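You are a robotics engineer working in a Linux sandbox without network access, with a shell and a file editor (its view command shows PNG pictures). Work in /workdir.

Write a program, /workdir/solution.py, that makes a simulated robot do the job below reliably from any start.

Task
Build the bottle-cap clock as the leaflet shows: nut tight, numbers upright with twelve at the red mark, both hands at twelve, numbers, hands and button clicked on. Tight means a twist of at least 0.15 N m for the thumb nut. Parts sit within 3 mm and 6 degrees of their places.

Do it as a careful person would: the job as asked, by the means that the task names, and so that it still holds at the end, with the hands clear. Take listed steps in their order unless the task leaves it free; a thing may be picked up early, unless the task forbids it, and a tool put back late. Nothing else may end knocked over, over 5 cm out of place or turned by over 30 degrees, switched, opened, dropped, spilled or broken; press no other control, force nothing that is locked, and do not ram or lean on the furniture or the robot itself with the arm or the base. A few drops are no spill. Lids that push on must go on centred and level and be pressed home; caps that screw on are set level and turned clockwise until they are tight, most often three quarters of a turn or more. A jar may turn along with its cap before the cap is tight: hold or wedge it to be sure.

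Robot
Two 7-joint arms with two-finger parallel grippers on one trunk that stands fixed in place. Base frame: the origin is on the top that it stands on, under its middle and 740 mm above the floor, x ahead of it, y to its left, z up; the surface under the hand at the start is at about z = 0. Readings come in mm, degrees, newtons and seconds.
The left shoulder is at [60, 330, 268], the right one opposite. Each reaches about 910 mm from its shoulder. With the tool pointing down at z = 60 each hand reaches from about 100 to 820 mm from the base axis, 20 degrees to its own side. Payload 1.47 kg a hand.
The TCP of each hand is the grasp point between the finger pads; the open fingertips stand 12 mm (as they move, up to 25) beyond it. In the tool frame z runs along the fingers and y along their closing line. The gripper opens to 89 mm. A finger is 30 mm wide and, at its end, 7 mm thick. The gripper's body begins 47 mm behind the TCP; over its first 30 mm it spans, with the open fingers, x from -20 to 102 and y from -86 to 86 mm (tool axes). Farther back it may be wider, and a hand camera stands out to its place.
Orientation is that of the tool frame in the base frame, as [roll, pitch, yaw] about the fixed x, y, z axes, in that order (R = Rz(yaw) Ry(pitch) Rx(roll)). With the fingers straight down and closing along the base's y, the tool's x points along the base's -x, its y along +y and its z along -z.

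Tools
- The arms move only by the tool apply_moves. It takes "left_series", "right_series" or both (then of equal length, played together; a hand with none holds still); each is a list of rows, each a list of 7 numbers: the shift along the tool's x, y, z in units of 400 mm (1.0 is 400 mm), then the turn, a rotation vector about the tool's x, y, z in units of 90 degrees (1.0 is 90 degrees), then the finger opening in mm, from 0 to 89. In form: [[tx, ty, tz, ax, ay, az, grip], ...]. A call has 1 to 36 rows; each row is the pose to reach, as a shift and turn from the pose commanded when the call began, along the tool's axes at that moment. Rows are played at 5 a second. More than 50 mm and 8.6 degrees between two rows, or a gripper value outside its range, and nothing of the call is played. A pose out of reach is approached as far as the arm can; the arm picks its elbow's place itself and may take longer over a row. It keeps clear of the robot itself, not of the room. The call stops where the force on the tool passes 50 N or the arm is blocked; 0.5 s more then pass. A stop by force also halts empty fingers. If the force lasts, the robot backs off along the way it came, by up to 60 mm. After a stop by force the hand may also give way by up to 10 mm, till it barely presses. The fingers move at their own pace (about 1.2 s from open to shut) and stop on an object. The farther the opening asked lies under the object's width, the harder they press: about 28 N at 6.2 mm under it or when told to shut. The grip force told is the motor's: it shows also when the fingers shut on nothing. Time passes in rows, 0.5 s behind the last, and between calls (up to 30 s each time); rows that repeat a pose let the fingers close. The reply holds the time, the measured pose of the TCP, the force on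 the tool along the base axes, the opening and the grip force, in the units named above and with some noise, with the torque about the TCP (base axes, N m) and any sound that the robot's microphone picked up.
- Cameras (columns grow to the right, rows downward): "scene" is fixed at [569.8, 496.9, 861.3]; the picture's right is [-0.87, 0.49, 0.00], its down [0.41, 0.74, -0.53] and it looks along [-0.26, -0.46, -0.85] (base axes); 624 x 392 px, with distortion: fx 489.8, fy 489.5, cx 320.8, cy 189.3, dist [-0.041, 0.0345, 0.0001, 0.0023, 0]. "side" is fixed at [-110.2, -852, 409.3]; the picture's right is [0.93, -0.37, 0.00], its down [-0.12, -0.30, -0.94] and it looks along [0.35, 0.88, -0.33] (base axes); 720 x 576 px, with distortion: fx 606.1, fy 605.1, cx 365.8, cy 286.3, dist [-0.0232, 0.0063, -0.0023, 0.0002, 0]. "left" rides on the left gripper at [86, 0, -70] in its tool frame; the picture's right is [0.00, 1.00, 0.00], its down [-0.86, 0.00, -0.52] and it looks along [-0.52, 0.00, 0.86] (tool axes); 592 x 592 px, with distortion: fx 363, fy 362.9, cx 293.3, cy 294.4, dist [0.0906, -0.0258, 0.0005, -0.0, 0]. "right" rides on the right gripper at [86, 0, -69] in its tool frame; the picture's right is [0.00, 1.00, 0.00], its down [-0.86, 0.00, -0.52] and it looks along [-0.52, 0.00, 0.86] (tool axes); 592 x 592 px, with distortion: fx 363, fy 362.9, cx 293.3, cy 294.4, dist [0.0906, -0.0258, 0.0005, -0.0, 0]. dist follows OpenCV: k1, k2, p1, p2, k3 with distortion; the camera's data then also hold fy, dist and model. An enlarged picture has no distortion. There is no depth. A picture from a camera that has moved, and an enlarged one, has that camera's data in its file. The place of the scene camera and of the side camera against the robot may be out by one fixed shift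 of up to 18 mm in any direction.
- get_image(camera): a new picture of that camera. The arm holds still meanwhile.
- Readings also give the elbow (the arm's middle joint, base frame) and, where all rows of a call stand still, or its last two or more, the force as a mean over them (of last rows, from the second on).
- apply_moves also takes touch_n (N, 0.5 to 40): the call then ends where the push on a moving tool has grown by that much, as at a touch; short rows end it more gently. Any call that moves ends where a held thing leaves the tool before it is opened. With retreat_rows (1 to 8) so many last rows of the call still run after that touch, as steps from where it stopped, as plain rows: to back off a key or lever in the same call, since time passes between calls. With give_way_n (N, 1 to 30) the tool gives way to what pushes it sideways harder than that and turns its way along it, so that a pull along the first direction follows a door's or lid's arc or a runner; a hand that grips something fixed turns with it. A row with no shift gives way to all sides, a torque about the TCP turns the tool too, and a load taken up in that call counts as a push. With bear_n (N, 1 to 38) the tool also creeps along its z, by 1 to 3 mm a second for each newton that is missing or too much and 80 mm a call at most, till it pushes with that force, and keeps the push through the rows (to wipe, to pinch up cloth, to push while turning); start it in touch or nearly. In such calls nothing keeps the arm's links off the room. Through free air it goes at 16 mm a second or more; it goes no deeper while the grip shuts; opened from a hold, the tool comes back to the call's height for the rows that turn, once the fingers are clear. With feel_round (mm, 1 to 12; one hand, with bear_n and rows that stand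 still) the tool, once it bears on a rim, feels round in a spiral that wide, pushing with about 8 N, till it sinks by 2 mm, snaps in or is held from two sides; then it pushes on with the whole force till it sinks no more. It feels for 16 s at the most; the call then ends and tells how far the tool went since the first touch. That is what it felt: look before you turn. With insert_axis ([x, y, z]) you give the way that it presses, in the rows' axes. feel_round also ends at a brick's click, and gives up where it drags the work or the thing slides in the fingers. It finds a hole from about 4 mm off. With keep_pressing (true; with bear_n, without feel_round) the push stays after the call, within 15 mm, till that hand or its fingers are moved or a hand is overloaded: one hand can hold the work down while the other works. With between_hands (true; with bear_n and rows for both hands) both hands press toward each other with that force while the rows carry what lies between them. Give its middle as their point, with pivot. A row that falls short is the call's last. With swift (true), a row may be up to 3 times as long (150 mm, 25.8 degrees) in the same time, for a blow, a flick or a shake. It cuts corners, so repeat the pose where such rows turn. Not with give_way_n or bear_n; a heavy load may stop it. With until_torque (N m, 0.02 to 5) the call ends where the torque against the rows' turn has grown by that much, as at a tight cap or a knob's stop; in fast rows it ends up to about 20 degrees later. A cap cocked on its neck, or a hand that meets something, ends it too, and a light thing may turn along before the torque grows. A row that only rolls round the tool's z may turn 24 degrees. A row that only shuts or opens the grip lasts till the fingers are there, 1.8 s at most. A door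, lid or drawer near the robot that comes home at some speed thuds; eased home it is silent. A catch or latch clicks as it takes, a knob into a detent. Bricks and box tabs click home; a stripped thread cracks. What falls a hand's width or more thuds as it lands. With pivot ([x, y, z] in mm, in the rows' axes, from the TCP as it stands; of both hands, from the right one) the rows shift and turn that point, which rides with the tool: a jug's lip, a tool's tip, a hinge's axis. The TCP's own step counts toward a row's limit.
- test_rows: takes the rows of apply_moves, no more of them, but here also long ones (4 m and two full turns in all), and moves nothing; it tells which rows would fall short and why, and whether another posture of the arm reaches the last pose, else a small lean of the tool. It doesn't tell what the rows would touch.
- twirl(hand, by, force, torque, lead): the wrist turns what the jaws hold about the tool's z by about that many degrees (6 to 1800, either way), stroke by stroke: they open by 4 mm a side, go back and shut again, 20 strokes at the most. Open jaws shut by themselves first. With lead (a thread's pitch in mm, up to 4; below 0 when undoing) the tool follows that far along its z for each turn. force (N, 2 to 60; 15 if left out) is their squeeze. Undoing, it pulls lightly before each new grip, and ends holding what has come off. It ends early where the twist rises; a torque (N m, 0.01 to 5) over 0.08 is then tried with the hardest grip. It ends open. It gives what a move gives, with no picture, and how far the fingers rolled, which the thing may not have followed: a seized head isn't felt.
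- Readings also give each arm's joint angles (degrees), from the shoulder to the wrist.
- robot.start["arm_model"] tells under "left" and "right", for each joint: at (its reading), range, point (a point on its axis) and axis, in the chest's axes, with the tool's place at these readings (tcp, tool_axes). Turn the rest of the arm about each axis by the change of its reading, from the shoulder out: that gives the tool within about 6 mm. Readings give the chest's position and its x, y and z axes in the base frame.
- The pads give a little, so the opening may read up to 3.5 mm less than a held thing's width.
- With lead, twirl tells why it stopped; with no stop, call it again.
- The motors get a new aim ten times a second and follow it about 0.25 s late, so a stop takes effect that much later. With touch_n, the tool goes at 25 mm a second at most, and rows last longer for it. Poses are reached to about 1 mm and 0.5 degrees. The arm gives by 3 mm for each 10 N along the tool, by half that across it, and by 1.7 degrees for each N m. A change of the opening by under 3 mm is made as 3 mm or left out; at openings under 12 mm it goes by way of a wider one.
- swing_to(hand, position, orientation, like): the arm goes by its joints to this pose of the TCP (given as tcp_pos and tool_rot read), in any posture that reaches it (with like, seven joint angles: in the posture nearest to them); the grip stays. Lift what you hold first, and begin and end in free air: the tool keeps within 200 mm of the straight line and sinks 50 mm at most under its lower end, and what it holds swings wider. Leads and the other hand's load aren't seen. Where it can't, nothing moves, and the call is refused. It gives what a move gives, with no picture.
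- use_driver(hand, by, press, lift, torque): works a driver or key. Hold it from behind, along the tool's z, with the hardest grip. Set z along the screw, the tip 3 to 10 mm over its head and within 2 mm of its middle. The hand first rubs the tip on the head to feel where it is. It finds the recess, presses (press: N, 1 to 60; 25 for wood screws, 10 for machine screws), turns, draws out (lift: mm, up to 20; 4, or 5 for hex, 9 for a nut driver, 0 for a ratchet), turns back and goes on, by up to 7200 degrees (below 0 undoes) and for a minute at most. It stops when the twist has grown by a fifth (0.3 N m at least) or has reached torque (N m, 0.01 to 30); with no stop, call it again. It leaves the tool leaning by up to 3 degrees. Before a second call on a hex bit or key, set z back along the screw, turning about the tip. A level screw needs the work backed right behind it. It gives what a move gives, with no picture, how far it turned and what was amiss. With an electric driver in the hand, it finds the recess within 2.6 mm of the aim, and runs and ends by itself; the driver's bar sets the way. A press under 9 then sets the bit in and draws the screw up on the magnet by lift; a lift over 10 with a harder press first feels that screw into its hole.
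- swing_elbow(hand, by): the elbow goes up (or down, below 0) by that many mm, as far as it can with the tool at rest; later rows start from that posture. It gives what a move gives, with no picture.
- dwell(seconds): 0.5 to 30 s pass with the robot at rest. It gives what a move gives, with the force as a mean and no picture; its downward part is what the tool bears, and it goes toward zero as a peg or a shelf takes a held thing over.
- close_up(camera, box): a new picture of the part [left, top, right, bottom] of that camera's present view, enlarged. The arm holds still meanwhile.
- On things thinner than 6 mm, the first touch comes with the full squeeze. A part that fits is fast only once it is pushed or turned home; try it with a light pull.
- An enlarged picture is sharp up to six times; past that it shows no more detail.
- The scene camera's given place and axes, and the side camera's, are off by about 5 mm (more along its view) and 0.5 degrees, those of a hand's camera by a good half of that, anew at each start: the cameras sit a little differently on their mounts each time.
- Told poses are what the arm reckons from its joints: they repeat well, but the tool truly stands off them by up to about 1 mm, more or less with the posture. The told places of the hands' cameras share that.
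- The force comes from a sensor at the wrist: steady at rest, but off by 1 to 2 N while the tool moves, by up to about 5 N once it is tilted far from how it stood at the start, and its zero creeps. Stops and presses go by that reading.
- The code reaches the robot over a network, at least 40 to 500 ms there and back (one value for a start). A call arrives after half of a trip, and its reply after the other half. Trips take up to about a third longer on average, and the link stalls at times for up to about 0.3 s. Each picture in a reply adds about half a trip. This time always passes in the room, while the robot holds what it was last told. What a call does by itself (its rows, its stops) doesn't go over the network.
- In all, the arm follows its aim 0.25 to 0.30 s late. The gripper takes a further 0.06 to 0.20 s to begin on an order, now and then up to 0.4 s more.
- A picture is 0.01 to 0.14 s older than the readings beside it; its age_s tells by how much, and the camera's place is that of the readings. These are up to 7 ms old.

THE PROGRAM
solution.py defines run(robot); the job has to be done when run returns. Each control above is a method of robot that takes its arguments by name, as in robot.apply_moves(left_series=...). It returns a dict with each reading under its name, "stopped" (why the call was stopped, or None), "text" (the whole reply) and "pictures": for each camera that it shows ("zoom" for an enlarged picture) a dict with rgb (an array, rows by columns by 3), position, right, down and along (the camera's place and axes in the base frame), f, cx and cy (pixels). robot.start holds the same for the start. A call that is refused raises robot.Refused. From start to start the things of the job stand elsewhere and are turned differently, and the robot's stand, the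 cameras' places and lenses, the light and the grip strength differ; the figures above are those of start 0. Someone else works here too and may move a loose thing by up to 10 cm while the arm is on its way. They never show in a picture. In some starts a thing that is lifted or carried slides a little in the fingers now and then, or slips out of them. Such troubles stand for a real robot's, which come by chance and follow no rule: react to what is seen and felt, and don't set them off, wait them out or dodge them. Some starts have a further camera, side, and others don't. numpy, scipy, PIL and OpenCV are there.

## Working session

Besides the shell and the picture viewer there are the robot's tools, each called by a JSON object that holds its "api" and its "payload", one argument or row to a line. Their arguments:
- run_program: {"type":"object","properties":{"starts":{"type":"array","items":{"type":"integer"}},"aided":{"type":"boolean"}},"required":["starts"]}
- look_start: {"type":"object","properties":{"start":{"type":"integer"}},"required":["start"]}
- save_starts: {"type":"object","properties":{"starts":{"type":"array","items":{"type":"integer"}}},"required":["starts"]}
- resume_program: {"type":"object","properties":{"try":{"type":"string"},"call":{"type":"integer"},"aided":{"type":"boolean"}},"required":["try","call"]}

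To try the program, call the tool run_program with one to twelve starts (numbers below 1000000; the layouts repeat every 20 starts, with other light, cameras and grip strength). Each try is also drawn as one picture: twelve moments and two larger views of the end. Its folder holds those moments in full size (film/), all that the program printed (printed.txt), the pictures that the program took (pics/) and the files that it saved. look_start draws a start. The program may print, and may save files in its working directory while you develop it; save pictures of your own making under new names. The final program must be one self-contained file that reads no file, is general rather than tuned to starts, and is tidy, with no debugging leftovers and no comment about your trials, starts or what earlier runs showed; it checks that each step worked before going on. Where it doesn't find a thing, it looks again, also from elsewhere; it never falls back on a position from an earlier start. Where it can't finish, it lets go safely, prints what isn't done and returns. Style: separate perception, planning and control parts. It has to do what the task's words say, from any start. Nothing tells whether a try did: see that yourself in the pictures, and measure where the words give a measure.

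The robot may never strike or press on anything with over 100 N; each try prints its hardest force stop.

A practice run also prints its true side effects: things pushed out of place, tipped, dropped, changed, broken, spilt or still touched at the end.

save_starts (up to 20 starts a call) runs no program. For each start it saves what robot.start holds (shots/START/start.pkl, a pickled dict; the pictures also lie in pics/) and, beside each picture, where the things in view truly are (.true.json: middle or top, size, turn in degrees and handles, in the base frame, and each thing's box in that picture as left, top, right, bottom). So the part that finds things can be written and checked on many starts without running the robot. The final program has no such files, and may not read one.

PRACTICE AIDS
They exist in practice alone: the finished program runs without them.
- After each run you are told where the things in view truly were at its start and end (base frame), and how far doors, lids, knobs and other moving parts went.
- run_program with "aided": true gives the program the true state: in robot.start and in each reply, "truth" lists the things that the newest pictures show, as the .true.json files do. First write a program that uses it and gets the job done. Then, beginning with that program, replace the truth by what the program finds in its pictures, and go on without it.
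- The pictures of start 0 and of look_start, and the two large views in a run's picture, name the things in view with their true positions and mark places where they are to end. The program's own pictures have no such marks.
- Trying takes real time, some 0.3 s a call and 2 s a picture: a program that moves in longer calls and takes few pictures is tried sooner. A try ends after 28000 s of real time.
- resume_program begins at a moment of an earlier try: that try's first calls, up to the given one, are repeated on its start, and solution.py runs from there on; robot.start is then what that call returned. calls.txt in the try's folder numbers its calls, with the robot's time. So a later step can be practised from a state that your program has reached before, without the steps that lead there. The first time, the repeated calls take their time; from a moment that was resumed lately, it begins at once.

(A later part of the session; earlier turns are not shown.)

```bash
cd /workdir; cat src/p5_control.py src/p7_handling.py
```

```text
# ---------------------------------------------------------------------------
# Control: one arm with its fingers and its camera
# ---------------------------------------------------------------------------

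STIFFNESS = 3.3  # N at most for each mm that the arm is told to go beyond a touch
THREAD_PITCH = 1.0


class Arm:
    def __init__(self, robot, side):
        self.robot, self.side = robot, side
        self.chain = Chain(robot.start, side)
        self.lens = Lens()
        self.load, self.clicked = None, False
        self.note(robot.start)
        self.reckon()
        self.opening = min(self.width, 89.0)
        self.camera = robot.start["pictures"][side]
        self.mount = inverse(self.tool) @ told_pose(self.camera)

    def note(self, reply):
        rotation = Rotation.from_euler("xyz", reply[f"{self.side}_tool_rot"], degrees=True)
        self.tool = frame(reply[f"{self.side}_tcp_pos"], rotation.as_matrix())
        self.angles = np.array(reply[f"{self.side}_joint angles"])
        self.force = np.array(reply[f"{self.side}_contact_force"])
        self.width = reply[f"{self.side}_gripper_width"]
        self.reply = reply
        self.listen(reply)

    def listen(self, reply):
        self.clicked |= bool(re.search(r"heard.*(snap|click)", reply["text"]))

    def reckon(self, aim=None):
        """Keeps track of the commanded pose, from which rows count; the tool strays about it a little."""
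        self.readings = 1 if aim is None else min(self.readings + 1, 6)
        self.aim = self.tool if aim is None else aim @ motion(six_of(inverse(aim) @ self.tool) / self.readings)

    def rows(self, poses):
        """The rows that lead through the poses; their turns run on past half a circle."""
        rows, before = [], np.zeros(3)
        for pose in poses:
            six = six_of(inverse(self.aim) @ pose)
            before = min((six[3:] - extra * unit(six[3:]) for extra in (0, 360)), key=lambda way: length(way - before))
            rows.append([*map(float, six[:3] / 400), *map(float, before / 90), self.opening])
        return {f"{self.side}_series": rows}

    def play(self, poses, pace=40.0, rest=0, **options):
        """Moves through the poses, pace mm a row at most; tells why it was stopped, if it was."""
        steps = subdivide([self.aim, *poses], pace)
        steps += steps[-1:] * rest
        while steps:
            count = 1
            while count < min(len(steps), 36) and gap_between(self.aim, steps[count])[1] < 165:
                count += 1
            start, end = self.aim, steps[count - 1]
            self.note(self.robot.apply_moves(**self.rows(steps[:count]), **options))
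            if self.reply["stopped"] and "touch_n" in options:
                way = unit(place_of(end) - place_of(start))
                self.aim = frame(place_of(start) + way * (way @ (place_of(self.tool) - place_of(start))), end[:3, :3])
            elif self.reply["stopped"] or "bear_n" in options or gap_between(self.tool, end)[0] > 2:
                self.reckon()
            elif gap_between(start, end)[0] > 10:
                self.reckon(end)
            else:
                self.aim = end
            if self.reply["stopped"]:
                return self.reply["stopped"]
            steps = steps[count:]
        return None

    def rehearse(self, poses):
        """What the robot says of a way through the poses, without moving."""
        reply = self.robot.test_rows(**self.rows(poses[::math.ceil(len(poses) / 30)] + poses[-1:]))
        self.listen(reply)
        return reply["text"]

    def follow(self, way, pace=40.0):
        """Moves along a way that should be free; tells whether the arm got to its end."""
        stopped = self.play(way, pace, rest=1)
        if stopped:
            raise Trouble(f"the {self.side} arm was {stopped.split(';')[0]}")
        distance, angle = gap_between(self.tool, way[-1])
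        return distance < 4 and angle < 4

    def move(self, pose, pace=40.0):
        if not self.follow([pose], pace):
            raise Trouble(f"the {self.side} arm fell short of its goal")

    def back_off(self, way, pace=15.0):
        """Shifts the tool; where the robot stands in its own way, the wrist unwinds or a load also moves aside."""
        sense = np.sign(self.chain.polar(self.tool, self.angles)[5])
        asides = [far * heading(angle) for far in (15, 40) for angle in (0, 45, -45, 90, -90)] if self.load else []
        goals = [frame(way + aside) @ self.aim for aside in (0, *asides)]
        goals += [goals[0] @ turn(z=sense * unwinding) for unwinding in (10, 25, 50, 90)]
        goal = next((goal for goal in goals if "fall short" not in self.rehearse(subdivide([self.aim, goal], pace))), goals[0])
        self.move(goal, pace)

    def feel_to(self, pose, push=3.0, pace=3.0):
        """Moves gently toward a pose until something pushes back; tells how many mm are left."""
        way = unit(place_of(pose) - place_of(self.aim))
        self.play([pose], pace, touch_n=push)
        return float(way @ (place_of(pose) - place_of(self.tool)))

    def press(self, force):
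        """From a touch, pushes down harder and harder until it clicks or has this force, and eases off again."""
        touch, unloaded = self.aim, self.force[2]
        for _ in range(6):
            missing = force - (self.force[2] - unloaded)
            if self.clicked or missing < 2:
                break
            self.bear(shift(z=-min(missing, 15) / STIFFNESS - 0.5) @ self.aim, 1.0)
        self.bear(shift(z=-0.5) @ touch, 3.0)

    def bear(self, pose, pace):
        """Commands a pose against something that holds the tool back."""
        self.note(self.robot.apply_moves(**self.rows(subdivide([self.aim, pose], pace) + [pose] * 2)))
        self.aim = pose
        if self.reply["stopped"]:
            self.reckon()
            if self.load or "left the tool" not in self.reply["stopped"]:
                raise Trouble(f"a press was {self.reply['stopped'].split(';')[0]}")

    def screw(self, by, torque):
        """Turns what stands between the jaws, following its thread; tells whether it became tight."""
        self.note(self.robot.twirl(hand=self.side, by=by, force=15, torque=torque, lead=math.copysign(THREAD_PITCH, by)))
        self.opening = self.width
        tight = "rose to the torque" in (self.reply["stopped"] or "")
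        self.reckon()
        return tight

    def way_to(self, goal, obstacles=()):
        """A clear way to the goal that the arm can follow, or None."""
        cloud = hand_cloud(round(self.width if self.load else max(self.width, self.opening)))
        if self.load:
            cloud += part_cloud(self.load.part).moved(self.load.hold)
        ways = routes(self.chain, self.aim, self.angles, goal, cloud, obstacles, low=bool(self.load) and self.load.part is not DIAL)
        for way in itertools.islice(ways, 6):
            verdict = self.rehearse(way)
            if "fall short" not in verdict:
                return way
            if "no clear posture reaches the last pose" in verdict:
                break
        return None

    def reach_any(self, goals, obstacles):
        """Goes to the first of the goals that the arm can get to; tells whether there was one."""
        ways = (self.way_to(goal, obstacles) for goal in goals)
        return any(way and self.follow(way) for way in ways)

    def travel(self, goal, obstacles):
        if not self.reach_any([goal, goal], obstacles):
            raise Trouble(f"the {self.side} arm found no clear way")

    def swing(self, goal):
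        """Goes by the joints, through free air, and ends with the elbow up."""
        angles = self.chain.solve(goal)
        if angles is None:
            raise Trouble(f"a pose is out of the {self.side} arm's reach")
        orientation = Rotation.from_matrix(goal[:3, :3]).as_euler("xyz", degrees=True)
        self.note(self.robot.swing_to(hand=self.side, position=place_of(goal).tolist(),
                                      orientation=orientation.tolist(), like=angles.tolist()))
        self.wait()
        self.reckon()

    def is_holding(self):
        return -4 < self.width - self.load.width < 2

    def wait(self, seconds=0.5):
        self.note(self.robot.dwell(seconds=seconds))

    def set_fingers(self, opening):
        self.opening = float(np.clip(opening, 0, 89))
        self.play([self.aim], rest=1)

    def look(self, point=None, size=None):
        """A view of a field size mm wide around a point, or of all that the camera sees."""
        rows, columns = self.camera["rgb"].shape[:2]
        window = [0, 0, columns, rows]
        if point is not None:
            seen = carry(inverse(self.tool @ self.mount @ self.lens.offset), point)
            flat = seen[:2] / max(seen[2], 1.0)
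            flat *= 1 + self.camera["dist"][0] * min(flat @ flat, 1.0)
            half = np.clip(self.camera["f"] * size / 2 / max(seen[2], 1.0), columns / 12, min(rows, columns) / 2)
            middle = np.clip(flat * self.camera["f"] + (self.camera["cx"], self.camera["cy"]),
                             half, (columns - half, rows - half))
            window = [*(middle - half), *(middle + half)]
        reply = self.robot.close_up(camera=self.side, box=[float(edge) for edge in window])
        self.listen(reply)
        return View(reply["pictures"]["zoom"], self.lens, self.tool, finger_solids(self.width))


@dataclass
class Load:
    """A part in the fingers, its width there, its pose in the tool's frame, and where it came from."""
    part: Part
    width: float
    hold: np.ndarray
    source: np.ndarray


def subdivide(poses, pace, sweep=8.0):
    """The poses after the first, with steps between them of at most pace mm and sweep degrees."""
    steps = []
    for before, after in zip(poses, poses[1:]):
        six = six_of(inverse(before) @ after)
        count = max(1, math.ceil(max(length(six[:3]) / pace, length(six[3:]) / sweep)))
        steps += [before @ motion(six * k / count) for k in range(1, count + 1)]
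    return steps


# ---------------------------------------------------------------------------
# Control: taking a part up, carrying it and putting it down
# ---------------------------------------------------------------------------

SQUEEZE, STRADDLE = 8.0, 9.5
TOUCH, CLICK_FORCE = 3.5, 32.0
NUDGES = [np.zeros(3)] * 2 + [radius * heading(angle) for radius, first in ((0.7, 0), (1.5, 45))
                              for angle in range(first, 360, 90)]


def way_out(tool):
    """The direction nearest to up in which open fingers pass by what is between them."""
    return unit(UP - tool[:3, 1] * tool[2, 1])


class Handler(Crew):
    def __init__(self, robot):
        super().__init__(robot)
        self.setbacks = 0

    def plan(self, part, targets, most_effort):
        """The best plan that an arm can follow, or None; its arm is set to work.

        For every second setback of the present step one plan is passed over.
        """
        source = self.bench.poses[part]
        source = shift(z=-min(carry(source, part.corners)[:, 2].min(), 0)) @ source
        refused, chosen = [], []
        for plan in plan_moves(self.chains, part, source, targets, self.bench.obstacles(part), most_effort):
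            ends = source @ plan.grasp, plan.target @ plan.grasp
            if all(chain is not plan.chain or wrists_apart(end, tool) for chain, tool in refused for end in ends):
                self.use(plan.chain)
                out_of_reach = [(plan.chain, end) for end in ends if self.arm.way_to(shift(z=HOVER) @ end) is None]
                refused += out_of_reach
                chosen += [] if out_of_reach else [plan]
                if len(chosen) > self.setbacks // 2 or len(refused) > 10:
                    break
        if not chosen:
            return None
        self.use(chosen[-1].chain)
        self.calibrate()
        return chosen[-1]

    def take(self, part, plan):
        """Goes over the part, makes sure that it is still there, grips it and lifts it."""
        arm, bench = self.arm, self.bench
        source = bench.poses[part]
        out = way_out(source @ plan.grasp)
        arm.opening = plan.grip.width + plan.room
        arm.travel(frame(out * (2 * HOVER if part is DIAL else HOVER)) @ source @ plan.grasp, self.obstacles())
        spread = (2, 2, 0.3, 0, 0, 3) if tilt_of(source) < 1 else (1, 1, 1, 1, 1, 1)
        seen = self.see(part, source, spread)
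        if seen is None:
            self.forget(part, source)
            raise Trouble(f"the {part.name} is no longer where it was")
        grasp = seen @ plan.grasp
        bench.poses[part] = seen
        arm.move(frame(out * min(plan.grip.band[1] + 8, 20)) @ grasp)
        blocked = arm.feel_to(grasp, TOUCH, pace=1.5 if plan.grip.graze else 3) > 1.5 + plan.grip.graze
        self.forget(part, seen)
        if blocked:
            raise Trouble(f"the fingers met something on their way to the {part.name}")
        slide = bench.way_from_under(part, seen, finger_cloud(round(plan.grip.width)).moved(arm.tool))
        aside = bench.way_off_robot(part, seen)
        arm.load, self.clicked = Load(part, plan.grip.width, inverse(arm.tool) @ seen, frame(slide + aside) @ seen), False
        arm.set_fingers(plan.grip.width - SQUEEZE)
        self.check_grip()
        gripped = arm.width
        if slide.any():
            arm.feel_to(frame(slide + UP) @ arm.aim, 8)
        arm.back_off(out * LIFT + aside, pace=8)
        if abs(arm.width - gripped) > 1.5:
            self.check_load()

    def check_grip(self):
        arm = self.arm
        part = arm.load.part
        self.last_seen[part] = arm.tool @ arm.load.hold
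        if not arm.is_holding():
            arm.load = None
            raise Trouble(f"the {part.name} is not in the fingers; they read {arm.width} mm")

    def check_load(self):
        """Measures how the part sits in the fingers."""
        arm, load = self.arm, self.arm.load
        self.check_grip()
        guess = arm.tool @ load.hold
        view = arm.look(carry(guess, load.part.middle), 1.15 * load.part.size + 16)
        pose, shown = pose_in_fingers(view, load.part, guess, carry(arm.tool, (0, 0, fingertip(arm.width) - 3)))
        if shown < WELL_SEEN:
            raise Trouble(f"the {load.part.name} does not sit in the fingers as it was taken")
        load.hold = inverse(arm.tool) @ pose

    def bring(self, pose):
        """Carries the load to this pose of its own."""
        self.arm.travel(pose @ inverse(self.arm.load.hold), self.obstacles())
        self.check_load()

    def release(self):
        """Opens the fingers a little; the part is taken to stay where it is."""
        arm, load = self.arm, self.arm.load
        self.bench.poses[load.part] = arm.tool @ load.hold
        arm.load = None
        arm.set_fingers(max(load.width, arm.width) + RELEASE_ROOM)

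    def withdraw(self, by=HOVER):
        self.arm.move(frame(way_out(self.arm.aim) * by) @ self.arm.aim, pace=15)

    def set_down(self, pose):
        """From above, lowers the load to a pose or until it touches, and leaves it there."""
        arm, part = self.arm, self.arm.load.part
        arm.feel_to(pose @ inverse(arm.load.hold), TOUCH)
        self.release()
        self.forget(part, pose)
        self.withdraw()

    def put_aside(self, part, point):
        """Sets a part down on the bare table near a point, more upright than it lay if need be; tells whether it could."""
        bench = self.bench
        spots = bench.free_spots(part, point)
        plans = (self.plan(part, resting_targets(part, spots, *way), 5)
                 for way in ways_to_rest(part, tilt_of(bench.poses[part])))
        plan = next(filter(None, plans), None)
        if plan:
            self.take(part, plan)
            self.bring(shift(z=20) @ plan.target)
            self.set_down(plan.target)
            self.relocate(part, shift(z=-carry(plan.target, part.corners)[:, 2].min()) @ plan.target)
        return plan is not None

    def relocate(self, part, pose):
        """Finds a part that has been left at about this pose."""
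        self.forget(part, pose)
        if not self.locate(part, carry(pose, part.middle)):
            self.search(part)

    def make_room(self, part):
        """For a part that no grasp gets at, takes a loose neighbour away, or else draws the part into the open."""
        bench = self.bench
        point = carry(bench.poses[part], part.shape.solids[0].corners.mean(axis=0))
        gaps = {other: min(solid.distance(point) for solid in bench.solids(other))
                for other in (NUT, *CAPS, *HANDS, BUTTON) if other in bench.poses and other not in (part, *bench.fitted)}
        if not any(gaps[other] < part.width / 2 + 15 and self.put_aside(other, point) for other in sorted(gaps, key=gaps.get)):
            self.drag(part)

    def drag(self, part):
        """Rests the shut fingers on a part and draws it along."""
        pose = self.bench.poses[part]
        drags = plan_drags(self.chains, part, pose, self.bench.obstacles(part))
        for chain, tool, way in itertools.islice(drags, 8 * self.setbacks, 8 * self.setbacks + 8):
            self.use(chain)
            self.calibrate()
            arm = self.arm
            arm.opening = 0.0
            if arm.reach_any([shift(z=20) @ tool], self.obstacles()):
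                self.forget(part, pose)
                arm.feel_to(shift(z=-5) @ tool, TOUCH, pace=2)
                arm.bear(shift(z=-1.5) @ arm.aim, 1.0)
                arm.feel_to(frame(way) @ arm.aim, 12)
                arm.back_off(HOVER * UP)
                return self.relocate(part, frame(way) @ pose)
        self.forget(part, pose)
        raise Trouble(f"the fingers cannot get at the {part.name}")

    def insert(self, part, spin):
        """Lowers the load into its seat, turned by spin; where it catches, tries again a little aside."""
        arm, seat = self.arm, SEATS[part]
        self.bring(shift(z=seat.mouth + 4 + part.size / 8) @ self.bench.seat(part) @ spin)
        if part is not DIAL:
            self.check_base()
        for nudge in NUDGES:
            goal = frame(nudge) @ self.bench.seat(part) @ spin @ inverse(arm.load.hold)
            arm.move(shift(z=seat.mouth + 2) @ goal, pace=5)
            arm.feel_to(shift(z=seat.drop - 0.5) @ goal, seat.push, pace=1.5)
            self.check_grip()
            if arm.tool[2, 3] - goal[2, 3] < seat.slack:
                return
            arm.move(shift(z=seat.mouth + 4) @ goal, pace=5)
            self.check_load()
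        raise Trouble(f"the {part.name} catches above its seat")

    def upright_grasp(self, part, pose):
        """The tool's pose, straight down and turned as little as may be, for a part in its seat.

        On a cap the fingers close toward the shaft, where there are no neighbours.
        """
        seat = self.bench.seat(part)
        step = 180 if part.period == 360 else part.period
        yaw = yaw_of(seat) + bearing(peg_place(part.number)) + 90 if part.number else yaw_of(pose @ part.grips[0].holds[0])
        yaw += step * round(wrap(yaw_of(self.arm.aim) - yaw) / step)
        return pointing_down((*seat[:2, 3], pose[2, 3] + (0 if part.number else 1.5) + fingertip(part.width)), yaw)

    def reach_round(self, part, pose):
        """Puts the open fingers on both sides of a part in its seat."""
        arm, grasp = self.arm, self.upright_grasp(part, pose)
        arm.opening = part.width + GRASP_ROOM
        distance, angle = gap_between(arm.aim, grasp)
        if distance > 4 or angle > 10:
            self.come_over(shift(z=15) @ grasp)
        if arm.feel_to(grasp, TOUCH) > 2:
            raise Trouble(f"the fingers met something beside the {part.name}")

    def come_over(self, tool):
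        """Goes to a pose over the board; from near by it only rises first."""
        arm = self.arm
        if length(place_of(arm.aim) - place_of(tool)) > 60 or gap_between(arm.aim, tool)[1] > 45:
            arm.travel(tool, self.obstacles())
        else:
            self.withdraw(max(tool[2, 3] - arm.aim[2, 3], 0))
            arm.move(tool, pace=15)

    def touch_top(self, part):
        """Brings the fingertips down on the top of a part in its seat.

        On a hand they stand on both sides of the shaft, and leave the blade in view.
        """
        arm, bench = self.arm, self.bench
        opening, yaw = (STRADDLE, yaw_of(bench.poses[part])) if part in HANDS else (0, yaw_of(arm.aim))
        tool = pointing_down(place_of(bench.seat(part)) + UP * (part.corners[:, 2].max() + fingertip(opening)), yaw)
        self.come_over(shift(z=7) @ tool)
        arm.set_fingers(opening)
        if arm.feel_to(shift(z=-1) @ tool, TOUCH, pace=1.5) > 5:
            raise Trouble(f"the {part.name} stands too high to be pressed home")

    def press_home(self, part):
        """From a touch, presses on the top of a part and lifts the fingers off it."""
        arm = self.arm
        arm.press(CLICK_FORCE)
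        arm.play([shift(z=4) @ arm.aim])
        arm.set_fingers(part.width + GRASP_ROOM)
        self.withdraw(4)

    def put_back(self):
        """Sets the load down where it came from, or else as it hangs on the bare table."""
        arm, load = self.arm, self.arm.load
        hanging = frame(rotation=(arm.tool @ load.hold)[:3, :3])
        hanging = shift(z=-carry(hanging, load.part.corners)[:, 2].min()) @ hanging
        for pose in [load.source] + [frame(spot) @ hanging for spot in self.bench.free_spots(load.part, place_of(arm.tool))]:
            if arm.reach_any([shift(z=HOVER) @ pose @ inverse(load.hold)], self.obstacles()):
                return self.set_down(pose)
        raise Trouble(f"the {arm.side} arm finds no place for the {load.part.name}")

    def let_go(self):
        """Frees the working arm: puts its load back where it came from and rises."""
        arm = self.arm
        arm.wait()
        arm.reckon()
        if arm.load and not arm.is_holding():
            self.forget(arm.load.part, arm.tool @ arm.load.hold)
            arm.load = None
        if arm.load and self.clicked:
            self.release()
        if arm.load:
            arm.back_off(way_out(arm.aim) * max(20, 100 - arm.aim[2, 3]))
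            self.put_back()
        elif arm.aim[2, 3] < 130:
            arm.set_fingers(arm.width + RELEASE_ROOM)
            arm.back_off(way_out(arm.aim) * 50)
        self.freshen()
```

View /workdir/tmp/s.png

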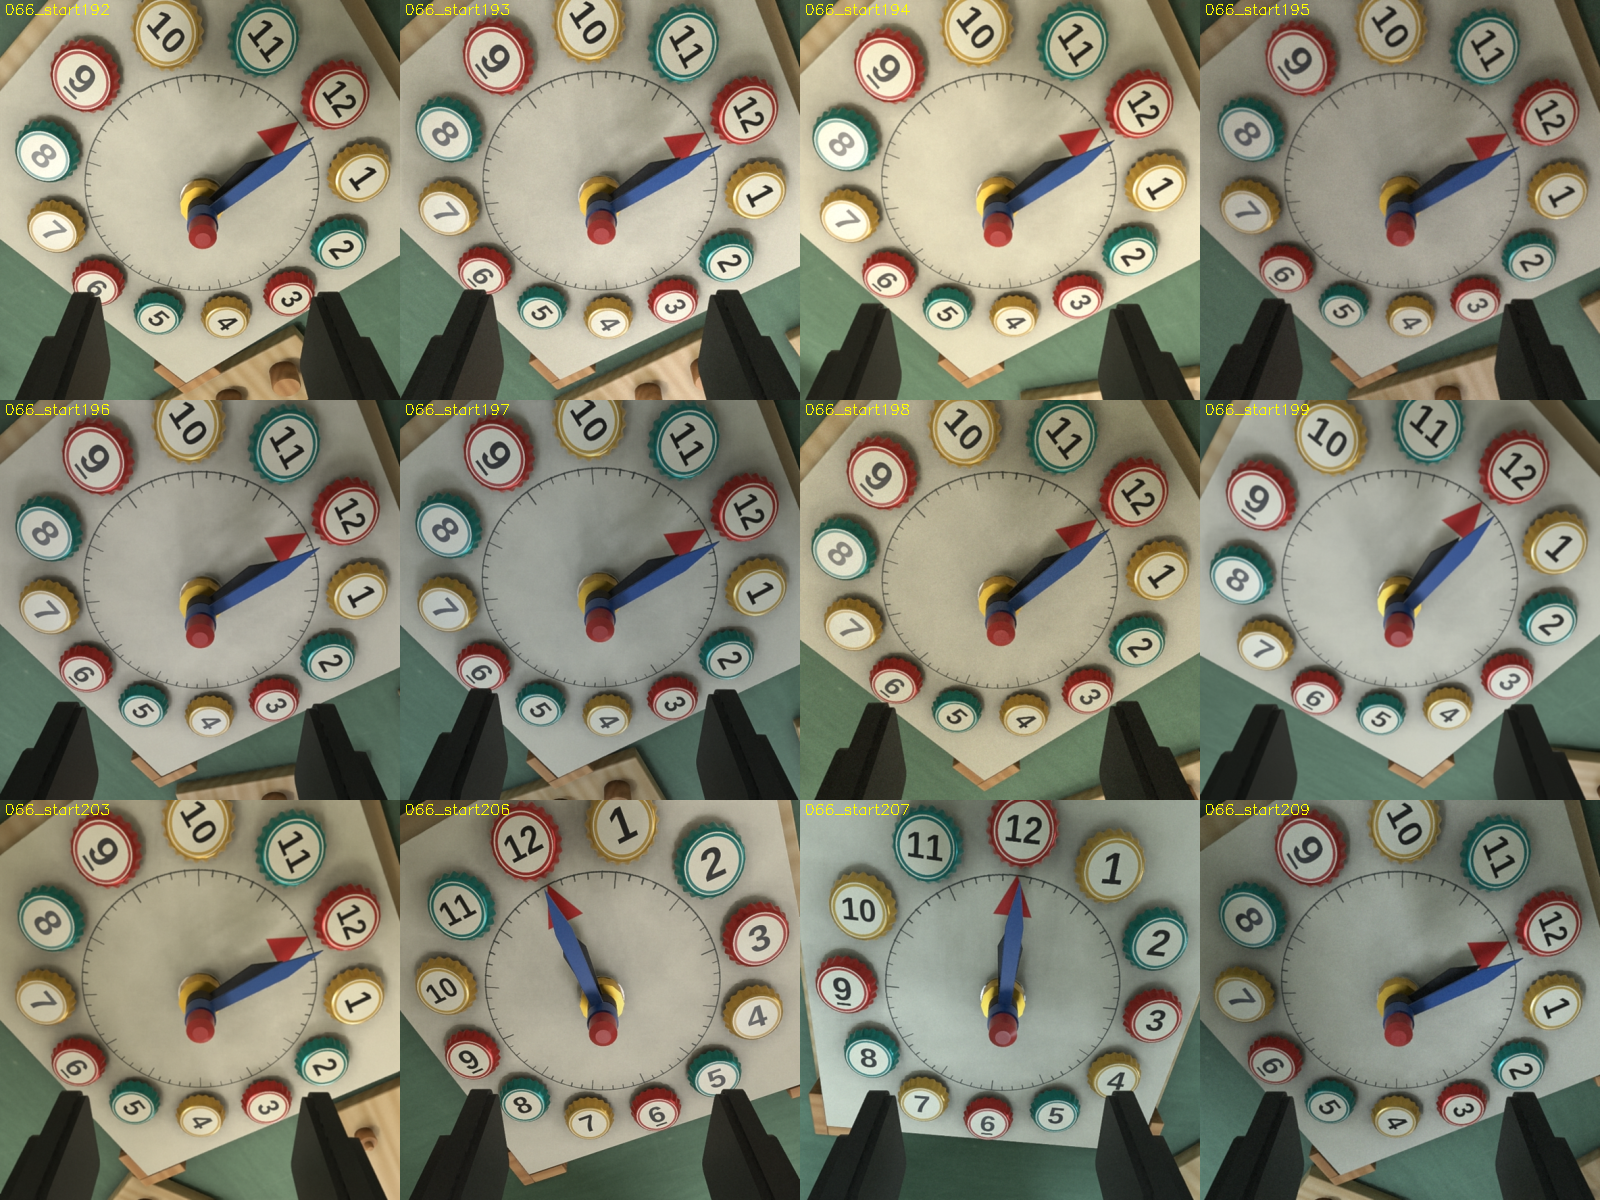

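```bash
cd /workdir; cat src/p6_looking.py; tail -25 runs/066_start203/printed.txt | cut -c1-260; tail -12 runs/066_start203/calls.txt | cut -c1-260
```

```text
# ---------------------------------------------------------------------------
# Control: two arms that take turns, and looking for things with them
# ---------------------------------------------------------------------------

# Rounds of views from high above: the arm, and its camera's x and y.
SURVEYS = ((("left", 300, 370), ("left", 300, 30), ("right", 300, -400)),
           (("right", 370, -520), ("right", 380, -200), ("left", 380, 120), ("left", 350, 420)))
SURVEY_HEIGHT, WIDE_HEIGHT, CLOSE_HEIGHT = 520.0, 290.0, 75.0
LEAST_MERIT = 0.1
LOOSE_PARTS = (WASHER, NUT, HOUR_HAND, MINUTE_HAND, BUTTON)


class Crew:
    """Both arms; one works at a time while the other keeps out of its way."""

    def __init__(self, robot):
        self.arms = {side: Arm(robot, side) for side in ("left", "right")}
        self.bench = Bench([arm.chain for arm in self.arms.values()])
        self.arm = self.arms["left"]
        self.calibrated_on = {}
        self.overviews = []
        self.last_seen = {}

    @property
    def chains(self):
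        return [self.arm.chain] + [arm.chain for arm in self.arms.values() if arm is not self.arm]

    @property
    def clicked(self):
        """Whether a click was heard since this was last unset."""
        return any(arm.clicked for arm in self.arms.values())

    @clicked.setter
    def clicked(self, value):
        for arm in self.arms.values():
            arm.clicked = value

    def use(self, chain):
        for arm in self.arms.values():
            if arm.chain is chain:
                self.arm = arm
            else:
                self.park(arm)

    def use_for(self, *points):
        """Sets to work the arm that reaches the points best, with its camera calibrated."""
        def effort(chain):
            tools = [pointing_down(point, bearing(point - chain.foot)) for point in points]
            return sum(strain(chain, tool) for tool in tools) + 0.6 * (chain is not self.arm.chain)

        self.use(min(self.chains, key=effort))
        self.calibrate()

    def park(self, arm):
        goal = parking_pose(arm.chain, self.bench)
        if gap_between(arm.tool, goal)[0] > 30:
            self.rise(arm)
            arm.swing(goal)

    def rise(self, arm):
        """Lifts the tool into free air."""
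        azimuth, radius, z, *_, roll = arm.chain.polar(arm.tool, arm.angles)
        stands = (azimuth, np.clip(radius, 270, 430)), (np.clip(azimuth, -45, 45), 300), (0, 350)
        goals = [arm.chain.from_polar((*stand, 260, 0, 0, roll)) for stand in stands]
        if z < 220 and not arm.reach_any(goals, self.obstacles()):
            raise Trouble(f"the {arm.side} arm found no clear way up")

    def freshen(self):
        """Brings the arm back into its usual posture, elbow up."""
        self.rise(self.arm)
        azimuth, radius, z, *_ = self.arm.chain.polar(self.arm.tool)
        self.arm.swing(self.arm.chain.from_polar((azimuth, np.clip(radius, 270, 400), max(z, 280), 0, 0, 0)))

    def obstacles(self):
        return self.bench.obstacles()

    def visit(self, point, height, rolls):
        """Takes the camera to a vantage near each roll in turn, beginning at the nearer end."""
        arm, obstacles = self.arm, self.obstacles()
        arm.opening = max(arm.opening, 89.0 if height > 150 else 60.0)
        now = arm.chain.polar(arm.tool, arm.angles)[5]
        visited = []
        for roll in sorted(rolls, reverse=abs(max(rolls) - now) < abs(min(rolls) - now)):
            if arm.reach_any(itertools.islice(vantages(arm, point, height, roll, visited, obstacles), 8), obstacles):
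                visited.append(arm.tool)
                yield arm

    def look_from(self, point, height, rolls, size=None):
        """Views of a point from as many sides as there are rolls, or from two at least."""
        views = [arm.look(point if size else None, size) for arm in self.visit(point, height, rolls)]
        if len(views) < min(len(rolls), 2):
            raise Trouble(f"the {self.arm.side} arm has no vantage of {np.round(point)}")
        return views

    def go_look(self, point, height, roll=0):
        """Takes the camera to one vantage of a point."""
        if not any(self.visit(point, height, (roll,))):
            raise Trouble(f"the {self.arm.side} arm has no vantage of {np.round(point)}")

    def survey(self, stands):
        """Views of the whole table from high above."""
        views = []
        for side, x, y in stands:
            self.use(self.arms[side].chain)
            self.rise(self.arm)
            self.arm.swing(overhead_pose(self.arm, (x, min(y, self.bench.ends[1] - 25), SURVEY_HEIGHT)))
            self.arm.set_fingers(89)
            if not self.arm.lens.cast.any():
                self.arm.lens.learn_cast(self.arm.look())
            views.append(self.arm.look())
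        return views

    def get_bearings(self):
        """Finds the large things, the papers and the movement."""
        bench, views = self.bench, []
        for stands in SURVEYS:
            views += self.survey(stands)
            bench.set_ends(*table_ends(views))
            for thing in (CRADLE, DIAL, TRAY, STRIP):
                taken = [bench.solids(other)[0] for other in bench.poses]
                pose = bench.poses.get(thing, find_large(views, thing, RISER_TOP * (thing is DIAL), taken))
                if pose is not None:
                    bench.poses[thing] = pose
            missing = [thing.name for thing in (CRADLE, DIAL, TRAY, STRIP) if thing not in bench.poses]
            if not missing:
                break
        else:
            raise Trouble(f"not found: {', '.join(missing)}")
        bench.poses[DIAL] = facing_right_way(views, DIAL, bench.poses[DIAL])
        bench.stands = [RISER.moved(shift(z=-RISER_TOP) @ bench.poses[DIAL])]
        for chain, other in itertools.permutations(self.chains):
            chain.neighbour = other.solids(parking_pose(other, bench))
        self.add_overviews(views)

    def add_overviews(self, views):
        """Learns from wide views where the papers stand and where the table is bare."""
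        self.overviews += views
        self.bench.papers = find_papers(self.overviews, self.bench.stands[:1] + self.bench.solids(DIAL)[:1])
        grid = map_grid((150, 560))
        roomy = bare_table(self.overviews, grid) > 45
        self.bench.bare_spots = list(grid[::5, ::5][roomy[::5, ::5]])

    def calibrate(self):
        """Measures how the working arm's camera sits, on the cradle or on the board once that lies there."""
        arm, bench = self.arm, self.bench
        thing = DIAL if DIAL in bench.fitted else CRADLE
        if self.calibrated_on.get(arm.side) is thing:
            return
        guess = level(bench.poses[thing])
        guess[2, 3] = CRADLE_SEAT * (thing is DIAL)
        point = carry(guess, thing.middle)
        views = [view for height, rolls in ((215, (0,)), (100, (-120, -40, 40, 120)))
                 for view in self.look_from(point, height, rolls, 1.15 * thing.size)]
        others = [solid for part in bench.fitted if part is not thing for solid in bench.solids(part)]
        own_poses = [find_near(view, thing, guess) for view in views]
        pose = calibrate(views, thing.shape, guess, own_poses, others)
        pose = facing_right_way(views, thing, pose)
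        if agreement(views, thing.shape, pose, None, others) < 0.45:
            raise Trouble(f"the {arm.side} camera does not show the {thing.name} as expected")
        bench.move(thing, pose)
        self.calibrated_on[arm.side] = thing

    def see(self, part, guess, spread):
        """The part's pose near the guess, from where the camera stands; None if it isn't there."""
        point = carry(guess, part.middle)
        view = self.arm.look(point, 1.15 * part.size + 16)
        pose, shown = pose_about(view, part, guess, spread, self.bench.near(point, part))
        return pose if shown > WELL_SEEN + 0.1 * (part in HANDS) else None

    def see_on_shaft(self, hand):
        """The pose of a hand on the shaft, from where the camera stands; None if it isn't there."""
        seat = self.bench.seat(hand)
        view = self.arm.look(place_of(seat), 2 * hand.size)
        pose, shown = hand_on_shaft(view, hand, seat, self.bench.near(place_of(seat), hand))
        return pose if shown > FULLY_SEEN else None

    def check_base(self):
        """Measures anew the cradle, or the board once that lies on it, from where the camera stands."""
        arm, bench = self.arm, self.bench
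        thing = DIAL if DIAL in bench.fitted else CRADLE
        others = [solid for part in bench.fitted if part is not thing for solid in bench.solids(part)]
        if arm.load:
            others += [solid.moved(arm.tool @ arm.load.hold) for solid in arm.load.part.shape.solids]
        view = arm.look(carry(bench.poses[thing], thing.middle), 1.05 * thing.size)
        pose = fit([view], thing.shape, bench.poses[thing], (2, 2, 0.5, 0.1, 0.1, 0.7), (3, 2, 1.4, 1, 0.6), None, others)
        if agreement([view], thing.shape, pose, None, others) < 0.4:
            raise Trouble(f"the {thing.name} does not show where it was")
        bench.move(thing, pose)

    def measure_shaft(self):
        """Measures where the movement's shaft stands."""
        bench = self.bench
        views = self.look_from(carry(bench.poses[MOVEMENT], (0, 0, 42)), 65, (-45, 45), 60)
        self.check_base()
        others = [solid for part in bench.fitted if part is not MOVEMENT for solid in bench.solids(part)]
        pose = fit(views, SHAFT, bench.poses[MOVEMENT], (2, 2, 0.5, 0, 0, 0), (2, 1.5, 1, 0.6, 0.4, 0.3), None, others)
        if agreement(views, SHAFT, pose, None, others) < 0.35:
            raise Trouble("the shaft does not show in the middle of the board")
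        bench.poses[MOVEMENT] = pose

    def wide_views(self, point, enlarged=False):
        """A wide view around a point, if an arm gets there, and four enlarged parts of it if asked for."""
        self.use_for(point)
        tiles = [(point + (x, y, 30), 150) for x, y in itertools.product((-50, 50), repeat=2) if enlarged]
        return [arm.look(*tile) for arm in self.visit(point, WIDE_HEIGHT, (0,)) for tile in [(), *tiles]]

    def take_stock(self):
        """Finds the loose parts about the strip and reads the caps on the tray."""
        bench = self.bench
        views = self.wide_views(place_of(bench.poses[STRIP]) + (30, 0, 0))
        for view in views:
            bench.poses[STRIP] = level(find_near(view, STRIP, bench.poses[STRIP], held=True))
        self.add_overviews(views)
        self.read_caps()
        for part in LOOSE_PARTS:
            self.find_in(views, part, [])
        if WASHER in bench.poses:
            x, y, z = place_of(bench.poses[WASHER])
            bench.stands += [turned_body([(radius, 0), (radius, max(z + top, 1))], 12, (x, y))
                             for radius, top in ((8.5, -1), (3.5, 7))]

    def read_caps(self):
        """Measures the tray, wherever it has got to, and reads the caps on its posts."""
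        bench = self.bench
        point = carry(bench.poses[TRAY], (0, 0, 25))
        self.use_for(point)
        unread = [cap for cap in CAPS if cap not in bench.fitted]
        for arm in self.visit(point, 210, (-90, 90)):
            view = arm.look(point, 280)
            bench.move(TRAY, level(find_near(view, TRAY, bench.poses[TRAY], held=True)))
            read = read_tray(view, bench.poses[TRAY])
            bench.poses.update({cap: read[cap] for cap in unread if cap in read})
            unread = [cap for cap in unread if cap not in read]
            if not unread:
                break

    def leads(self, views, part):
        """The points on the table at which the views may show the part, each with its merit."""
        bench = self.bench
        blobs = [blob for view in views for blob in blobs_of(view, part, bench.lookalikes(part))]
        if part in CAPS:
            blobs += [blob for view in views for blob in rims_on_board(view, part, bench.poses[DIAL], bench.on_board(part))]
        leads = [(merit, self.on_surface(view, pixel, part)) for merit, view, pixel in blobs if merit > LEAST_MERIT]
        return [(merit, point) for merit, point in leads if bench.ends[0] < point[1] < bench.ends[1]]

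    def find_in(self, views, part, in_vain, most_looks=3):
        """Takes close looks at the best leads of wide views; tells whether one was the part.

        Leads near the part's last place come first; those count less that were followed in vain before.
        """
        if part is DIAL:
            return self.find_board(views)
        leads = [(merit * 0.3 ** sum(length(point - other) < 25 for other in in_vain), point)
                 for merit, point in self.leads(views, part)]
        last = place_of(self.last_seen.get(part, self.bench.poses[CRADLE]))
        reach = 200 if part in self.last_seen else math.inf
        tried = []
        for merit, point in sorted(leads, key=lambda lead: -lead[0] / (1 + length(lead[1] - last) / reach)):
            if merit > LEAST_MERIT and len(tried) < most_looks and all(length(point - other) > 25 for other in tried):
                tried.append(point)
                if self.locate(part, point):
                    return True
        in_vain += tried
        return False

    def on_surface(self, view, pixel, part):
        """The point just above whatever lies under a pixel."""
        points = np.array([view.at_height(pixel, z) for z in range(70, 0, -2)])
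        gaps = np.min([solid.distance(points) for solid in self.bench.obstacles(part)], axis=0)
        return points[np.argmax((gaps < 4) | (points[:, 2] < 5))]

    def locate(self, part, point):
        """Measures from three sides how a part lies near the point; tells whether it is there.

        The nut looks the same from both ends; its top is taken to be where it was last.
        """
        bench = self.bench
        self.use_for(point, place_of(bench.poses[CRADLE]))
        views = [arm.look(point, 1.3 * part.size + 55) for arm in self.visit(point, CLOSE_HEIGHT + part.size / 2, (-90, 0, 90))]
        others = bench.near(point - 5 * UP, part)
        pose = pose_near(views, part, point, bench.lookalikes(part), others) if len(views) > 1 else None
        if pose is None:
            return False
        top = self.last_seen[part][:3, 2] if part is NUT and part in self.last_seen else UP
        if part in (WASHER, NUT) and pose[:3, 2] @ top < 0:
            pose = part.turned_over(pose)
        if tilt_of(pose) < 4:
            pose = refine(views, part, level(pose), (1, 1, 1, 0, 0, 2), 1, others)[0]
        bench.poses[part] = pose
        if bench.lies_on(TRAY, point):
            self.check_tray(views, point)
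        return True

    def check_tray(self, views, point):
        """Measures the posts and the caps about a point of the tray in close views."""
        bench = self.bench
        others = bench.near(point * (1, 1, 0), TRAY)
        pose = fit(views, POSTS, bench.poses[TRAY], (1.5, 1.5, 0, 0, 0, 0.3), (2, 1.4, 1, 0.6), None, others)
        if agreement(views, POSTS, pose, None, others) > 0.4:
            bench.poses[TRAY] = pose
        for cap in CAPS:
            if cap in bench.poses and length(place_of(bench.poses[cap]) - point) < 55:
                pose, shown = refine(views, cap, bench.poses[cap], (1.5, 1.5, 1, 3, 3, 5), 2, bench.near(point, cap))
                if shown > FULLY_SEEN:
                    bench.poses[cap] = pose

    def find_board(self, views):
        guess = find_large(views, DIAL, RISER_TOP)
        if guess is None:
            return False
        point = carry(guess, DIAL.middle)
        self.use_for(point, place_of(self.bench.poses[CRADLE]))
        views = self.look_from(point, 210, (-60, 60), 330)
        pose = fit(views, DIAL.shape, find_near(views[-1], DIAL, guess), (5, 5, 15, 5, 5, 3), (6, 4, 3, 2, 1.4, 1, 0.6))
        if agreement(views, DIAL.shape, pose) < WELL_SEEN:
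            return False
        self.bench.poses[DIAL] = facing_right_way(views, DIAL, level(pose) if tilt_of(pose) < 1 else pose)
        return True

    def forget(self, part, pose):
        """Notes that a part has to be looked for, and where to begin."""
        self.bench.poses.pop(part, None)
        self.last_seen[part] = pose

    def search(self, part):
        """Looks for a part where it was last seen, then where it may have got to, then everywhere."""
        bench = self.bench
        bench.poses.pop(part, None)
        if part in CAPS:
            self.read_caps()
        in_vain = []
        if part in bench.poses or (part not in self.last_seen and self.find_in(self.overviews, part, in_vain, 1)):
            return
        for pose in [self.last_seen.get(part, self.arm.tool)] + [bench.poses[thing] for thing in (CRADLE, STRIP, TRAY)]:
            views = self.wide_views(place_of(pose) * (1, 1, 0), enlarged=part not in (MOVEMENT, DIAL))
            if self.find_in(views, part, in_vain):
                return
        for stands in SURVEYS:
            if self.find_in(self.survey(stands), part, in_vain):
                return
        raise Missing(f"the {part.name} is nowhere to be seen")
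Setback: the left arm was stopped in row 14 (left hand): the held thing left the tool.
Setback: the nut does not catch the thread this way up.
Setback: the right arm was stopped in row 3 (right hand): the held thing left the tool.
Setback: the nut does not catch the thread this way up.
While clearing the hands: it found no way there; nothing moved.
The clock is built.
1050 1771.7 s apply_moves
1051 1772.9 s apply_moves
1052 1773.1 s test_rows
1053 1774.6 s apply_moves
1054 1774.8 s close_up
1055 1775.2 s close_up
1056 1775.5 s test_rows
1057 1777.0 s apply_moves
1058 1777.2 s close_up
1059 1777.5 s close_up
1060 1779.4 s test_rows
1061 1782.1 s apply_moves
```

```bash
cd /workdir; ls runs/066_start203 | grep -v '^o' | head -20; cat dev/show.sh; W=260 dev/show.sh 066_start203 2>/dev/null | tail -12; grep -n "def parking_pose" -A16 src/p4_planning.py; grep -n "class Chain" -A95 src/p4_planning.py
```

```text
calls.txt
film
film.png
log.txt
pics
printed.txt
solution.py
state00.pkl
state01.pkl
state02.pkl
state03.pkl
state04.pkl
state05.pkl
state06.pkl
state07.pkl
state08.pkl
state09.pkl
state10.pkl
state11.pkl
state12.pkl
#!/bin/bash
# show.sh run [from-step [to-step]] : log without motion lines (unless they have extras)
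f=$(ls -d /workdir/runs/$1*)/log.txt
awk -v a=${2:-0} -v b=${3:-99} '/^STEP/{s=$2} s>=a&&s<=b' $f | grep -v -E '^    view|cannot play|^  offset' | grep -vP '^    [lr] #.*\]$' | cut -c1-${W:-230}
  refine cap 10 v [224] [383.99, 221.09, 37.21, 0.5, 0.35] d [-0.27, 0.07, -0.18, 0.0, -0.0, 0.22] shown 1.0
  refine cap 2 v [224] [384.28, 78.97, 36.68, 0.44, 0.09] d [-0.19, -0.35, -0.44, 0.0, -0.0, 0.11] shown 1.0
  refine cap 5 v [224] [272.36, 109.0, 37.27, -0.38, 0.1] d [-0.03, -0.22, -0.56, -0.0, 0.0, -0.21] shown 1.0
  refine cap 8 v [224] [302.18, 220.9, 37.29, -0.21, 0.22] d [-0.09, -0.14, -0.2, -0.0, 0.0, -0.1] shown 1.0
  refine cap 11 v [224] [413.95, 191.27, 37.47, 0.07, 0.27] d [0.17, -0.19, -0.08, -0.0, -0.0, 0.04] shown 1.0
  refine hour hand v [224] [343.79, 149.97, 45.77, 0.55, 0.04] d [-0.06, -0.2, -0.05, 0.0, -0.0, 0.43] shown 0.97
  refine minute hand v [224] [344.24, 150.94, 57.48, -0.45, 0.82] d [-0.01, 0.02, -0.05, -0.0, 0.0, -0.03] shown 0.88
  refine button v [224] [344.12, 150.49, 65.88, 2.08, 0.2] d [0.03, 0.0, -0.23, 0.0, -0.0, 0.55] shown 0.85
    REFUSED swing_to it found no way there; nothing moved
PRINT While clearing the hands: it found no way there; nothing moved.
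PRINT The clock is built.
real 1621.84 calls 1062 views 224
273:def parking_pose(chain, bench):
274-    """High up and swung out to the arm's own side; on the left, only as far as the wall beyond the table allows."""
275-    aside = np.clip(bench.ends[1] - 40 - chain.foot[1], 0, 280) if chain.foot[1] > 0 else -280
276-    return chain.from_polar((math.degrees(math.asin(aside / 290)), 290, 330, 0, 0, 0))
277-
278-
279-def overhead_pose(arm, eye):
280-    """The tool pose at which the camera looks straight down from the eye, with the fingers on its far side."""
281-    for spin in sorted(range(-180, 180, 10), key=abs):
282-        tool = frame(eye, axes_from(-UP, heading(90 + spin))) @ inverse(arm.mount)
283-        if arm.chain.solve(tool) is not None:
284-            return tool
285-    raise Trouble(f"the {arm.side} camera cannot look down from {eye}")
286-
287-
288-def vantages(arm, point, height, wanted_roll, visited, obstacles):
289-    """Yields tool poses near a roll, each unlike the others, that show the point from a side not yet visited."""
13:class Chain:
14-    """The joints of one arm, as the robot describes them, and the solids of the other arm when that is parked."""
15-
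16-    def __init__(self, start, side):
17-        model = start["arm_model"][side]
18-        chest = frame(start["chest position"], np.array(start["chest axes"]).T)
19-        self.rest, self.limits = np.array(model["at"]), np.array(model["range"])
20-        self.points = carry(chest, model["point"])
21-        self.axes = unit(np.array(model["axis"]) @ chest[:3, :3].T)
22-        self.tool = chest @ frame(model["tcp"], Rotation.from_matrix(np.array(model["tool_axes"]).T).as_matrix())
23-        self.foot = self.points[0] * (1, 1, 0)
24-        self.roll_sense = -np.sign(self.axes[6] @ self.tool[:3, 2])
25-        self.neighbour = []
26-
27-    def forward(self, angles):
28-        """The tool's pose, and a point on each joint's axis with that axis."""
29-        swings = Rotation.from_rotvec(self.axes * (angles - self.rest)[:, None], degrees=True).as_matrix()
30-        pose, points, axes = np.eye(4), [], []
31-        for point, axis, swing in zip(self.points, self.axes, swings):
32-            points.append(carry(pose, point))
33-            axes.append(pose[:3, :3] @ axis)
34-            pose = pose @ frame(point - swing @ point, swing)
35-        return pose @ self.tool, np.array(points), np.array(axes)
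36-
37-    def solve(self, tool):
38-        """Joint angles for a tool pose, with the elbow up and room to spare; None out of reach."""
39-        azimuth, *_, roll = self.polar(tool)
40-        angles = np.array([azimuth * self.axes[0, 2], 0, 0, 110, 0, 70, self.roll_sense * roll])
41-        spare = np.array([5, 5, 5, 3, 5, 5, 10])
42-        for _ in range(30):
43-            pose, points, axes = self.forward(angles)
44-            miss = np.r_[(place_of(tool) - place_of(pose)) / 300, np.radians(six_of(tool @ inverse(pose))[3:])]
45-            if length(miss) < 1e-3:
46-                return angles
47-            slopes = np.vstack([np.cross(axes, place_of(pose) - points).T / 300, axes.T])
48-            slopes[:, 2] = 0
49-            step = slopes.T @ np.linalg.solve(slopes @ slopes.T + 1e-4 * np.eye(6), miss)
50-            angles = angles + np.degrees(step) * min(1, 0.5 / np.abs(step).max())
51-            angles = np.clip(angles, self.limits[:, 0] + spare, self.limits[:, 1] - spare)
52-        return None
53-
54-    def solids(self, tool):
55-        """The room that the arm takes up at a tool pose."""
56-        points = self.forward(self.solve(tool))[1]
57-        ball = unit(np.array([way for way in itertools.product((-1.0, 0.0, 1.0), repeat=3) if any(way)]))
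58-        joints = [points[1] + 85 * ball, points[3] + 85 * ball, points[5] + 95 * ball, place_of(tool) + 115 * ball]
59-        return [Solid(np.vstack(ends)) for ends in zip(joints, joints[1:])]
60-
61-    def polar(self, tool, angles=None):
62-        """A tool pose as azimuth, radius and height about the foot, two angles of lean and the roll."""
63-        x, y, z = place_of(tool) - self.foot
64-        azimuth = bearing((x, y))
65-        local = turn(z=-azimuth) @ tool @ turn(x=180)
66-        lean = unit(np.cross(UP, local[:3, 2])) * tilt_of(local)
67-        roll = yaw_of(turn(*-lean) @ local)
68-        if angles is not None:
69-            roll = self.roll_sense * angles[6] + wrap(roll - self.roll_sense * angles[6])
70-        return np.array([azimuth, math.hypot(x, y), z, lean[0], lean[1], roll])
71-
72-    def from_polar(self, values):
73-        azimuth, radius, z, lean_x, lean_y, roll = values
74-        return (frame(self.foot) @ turn(z=azimuth) @ shift(radius, 0, z) @ turn(lean_x, lean_y)
75-                @ turn(z=roll) @ turn(x=180))
76-
77-
78-class Bench:
79-    """Where the things on the table are known to be, and which parts are fitted."""
80-
81-    def __init__(self, chains):
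82-        self.poses, self.fitted = {}, []
83-        self.robot = [turned_body([(60, 0), (60, 330)], 12, centre)
84-                      for centre in [(10, 0)] + [chain.foot[:2] for chain in chains]]
85-        self.back_row = box((BACK_ROW + 15, TABLE_X[1] + 100), TABLE_Y, (0, 230))
86-        self.papers, self.stands, self.bare_spots = [], [], []
87-        self.set_ends(TABLE_Y[0], max(chain.foot[1] for chain in chains) + 65)
88-
89-    def set_ends(self, right, left):
90-        self.ends = right, left
91-        self.wall = box((-500, 1200), (left + WALL_GAP, left + 500), (0, 1200))
92-
93-    def solids(self, thing):
94-        return [solid.moved(self.poses[thing]) for solid in (*thing.shape.solids, *thing.posts)]
95-
96-    def obstacles(self, without=None):
97-        return ([*self.robot, self.back_row, self.wall, *self.papers, *self.stands]
98-                + [solid for thing in self.poses if thing is not without for solid in self.solids(thing)])
99-
100-    def near(self, point, without, within=150):
101-        """The solids that may hide something at the point."""
102-        return [solid for solid in self.obstacles(without) if solid.distance(point) < within and solid.high[2] > point[2]]
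103-
104-    def showing(self, paint, without):
105-        """The solids in which a paint may show; the paints without colour pass for each other."""
106-        alike = [part for part in self.poses if isinstance(part, Part) and part not in (without, MOVEMENT)
107-                 and (part.paint == paint or (paint in COLOURLESS and (part.label or part.paint in COLOURLESS)))]
108-        solids = [solid for part in alike for solid in self.solids(part)]
```

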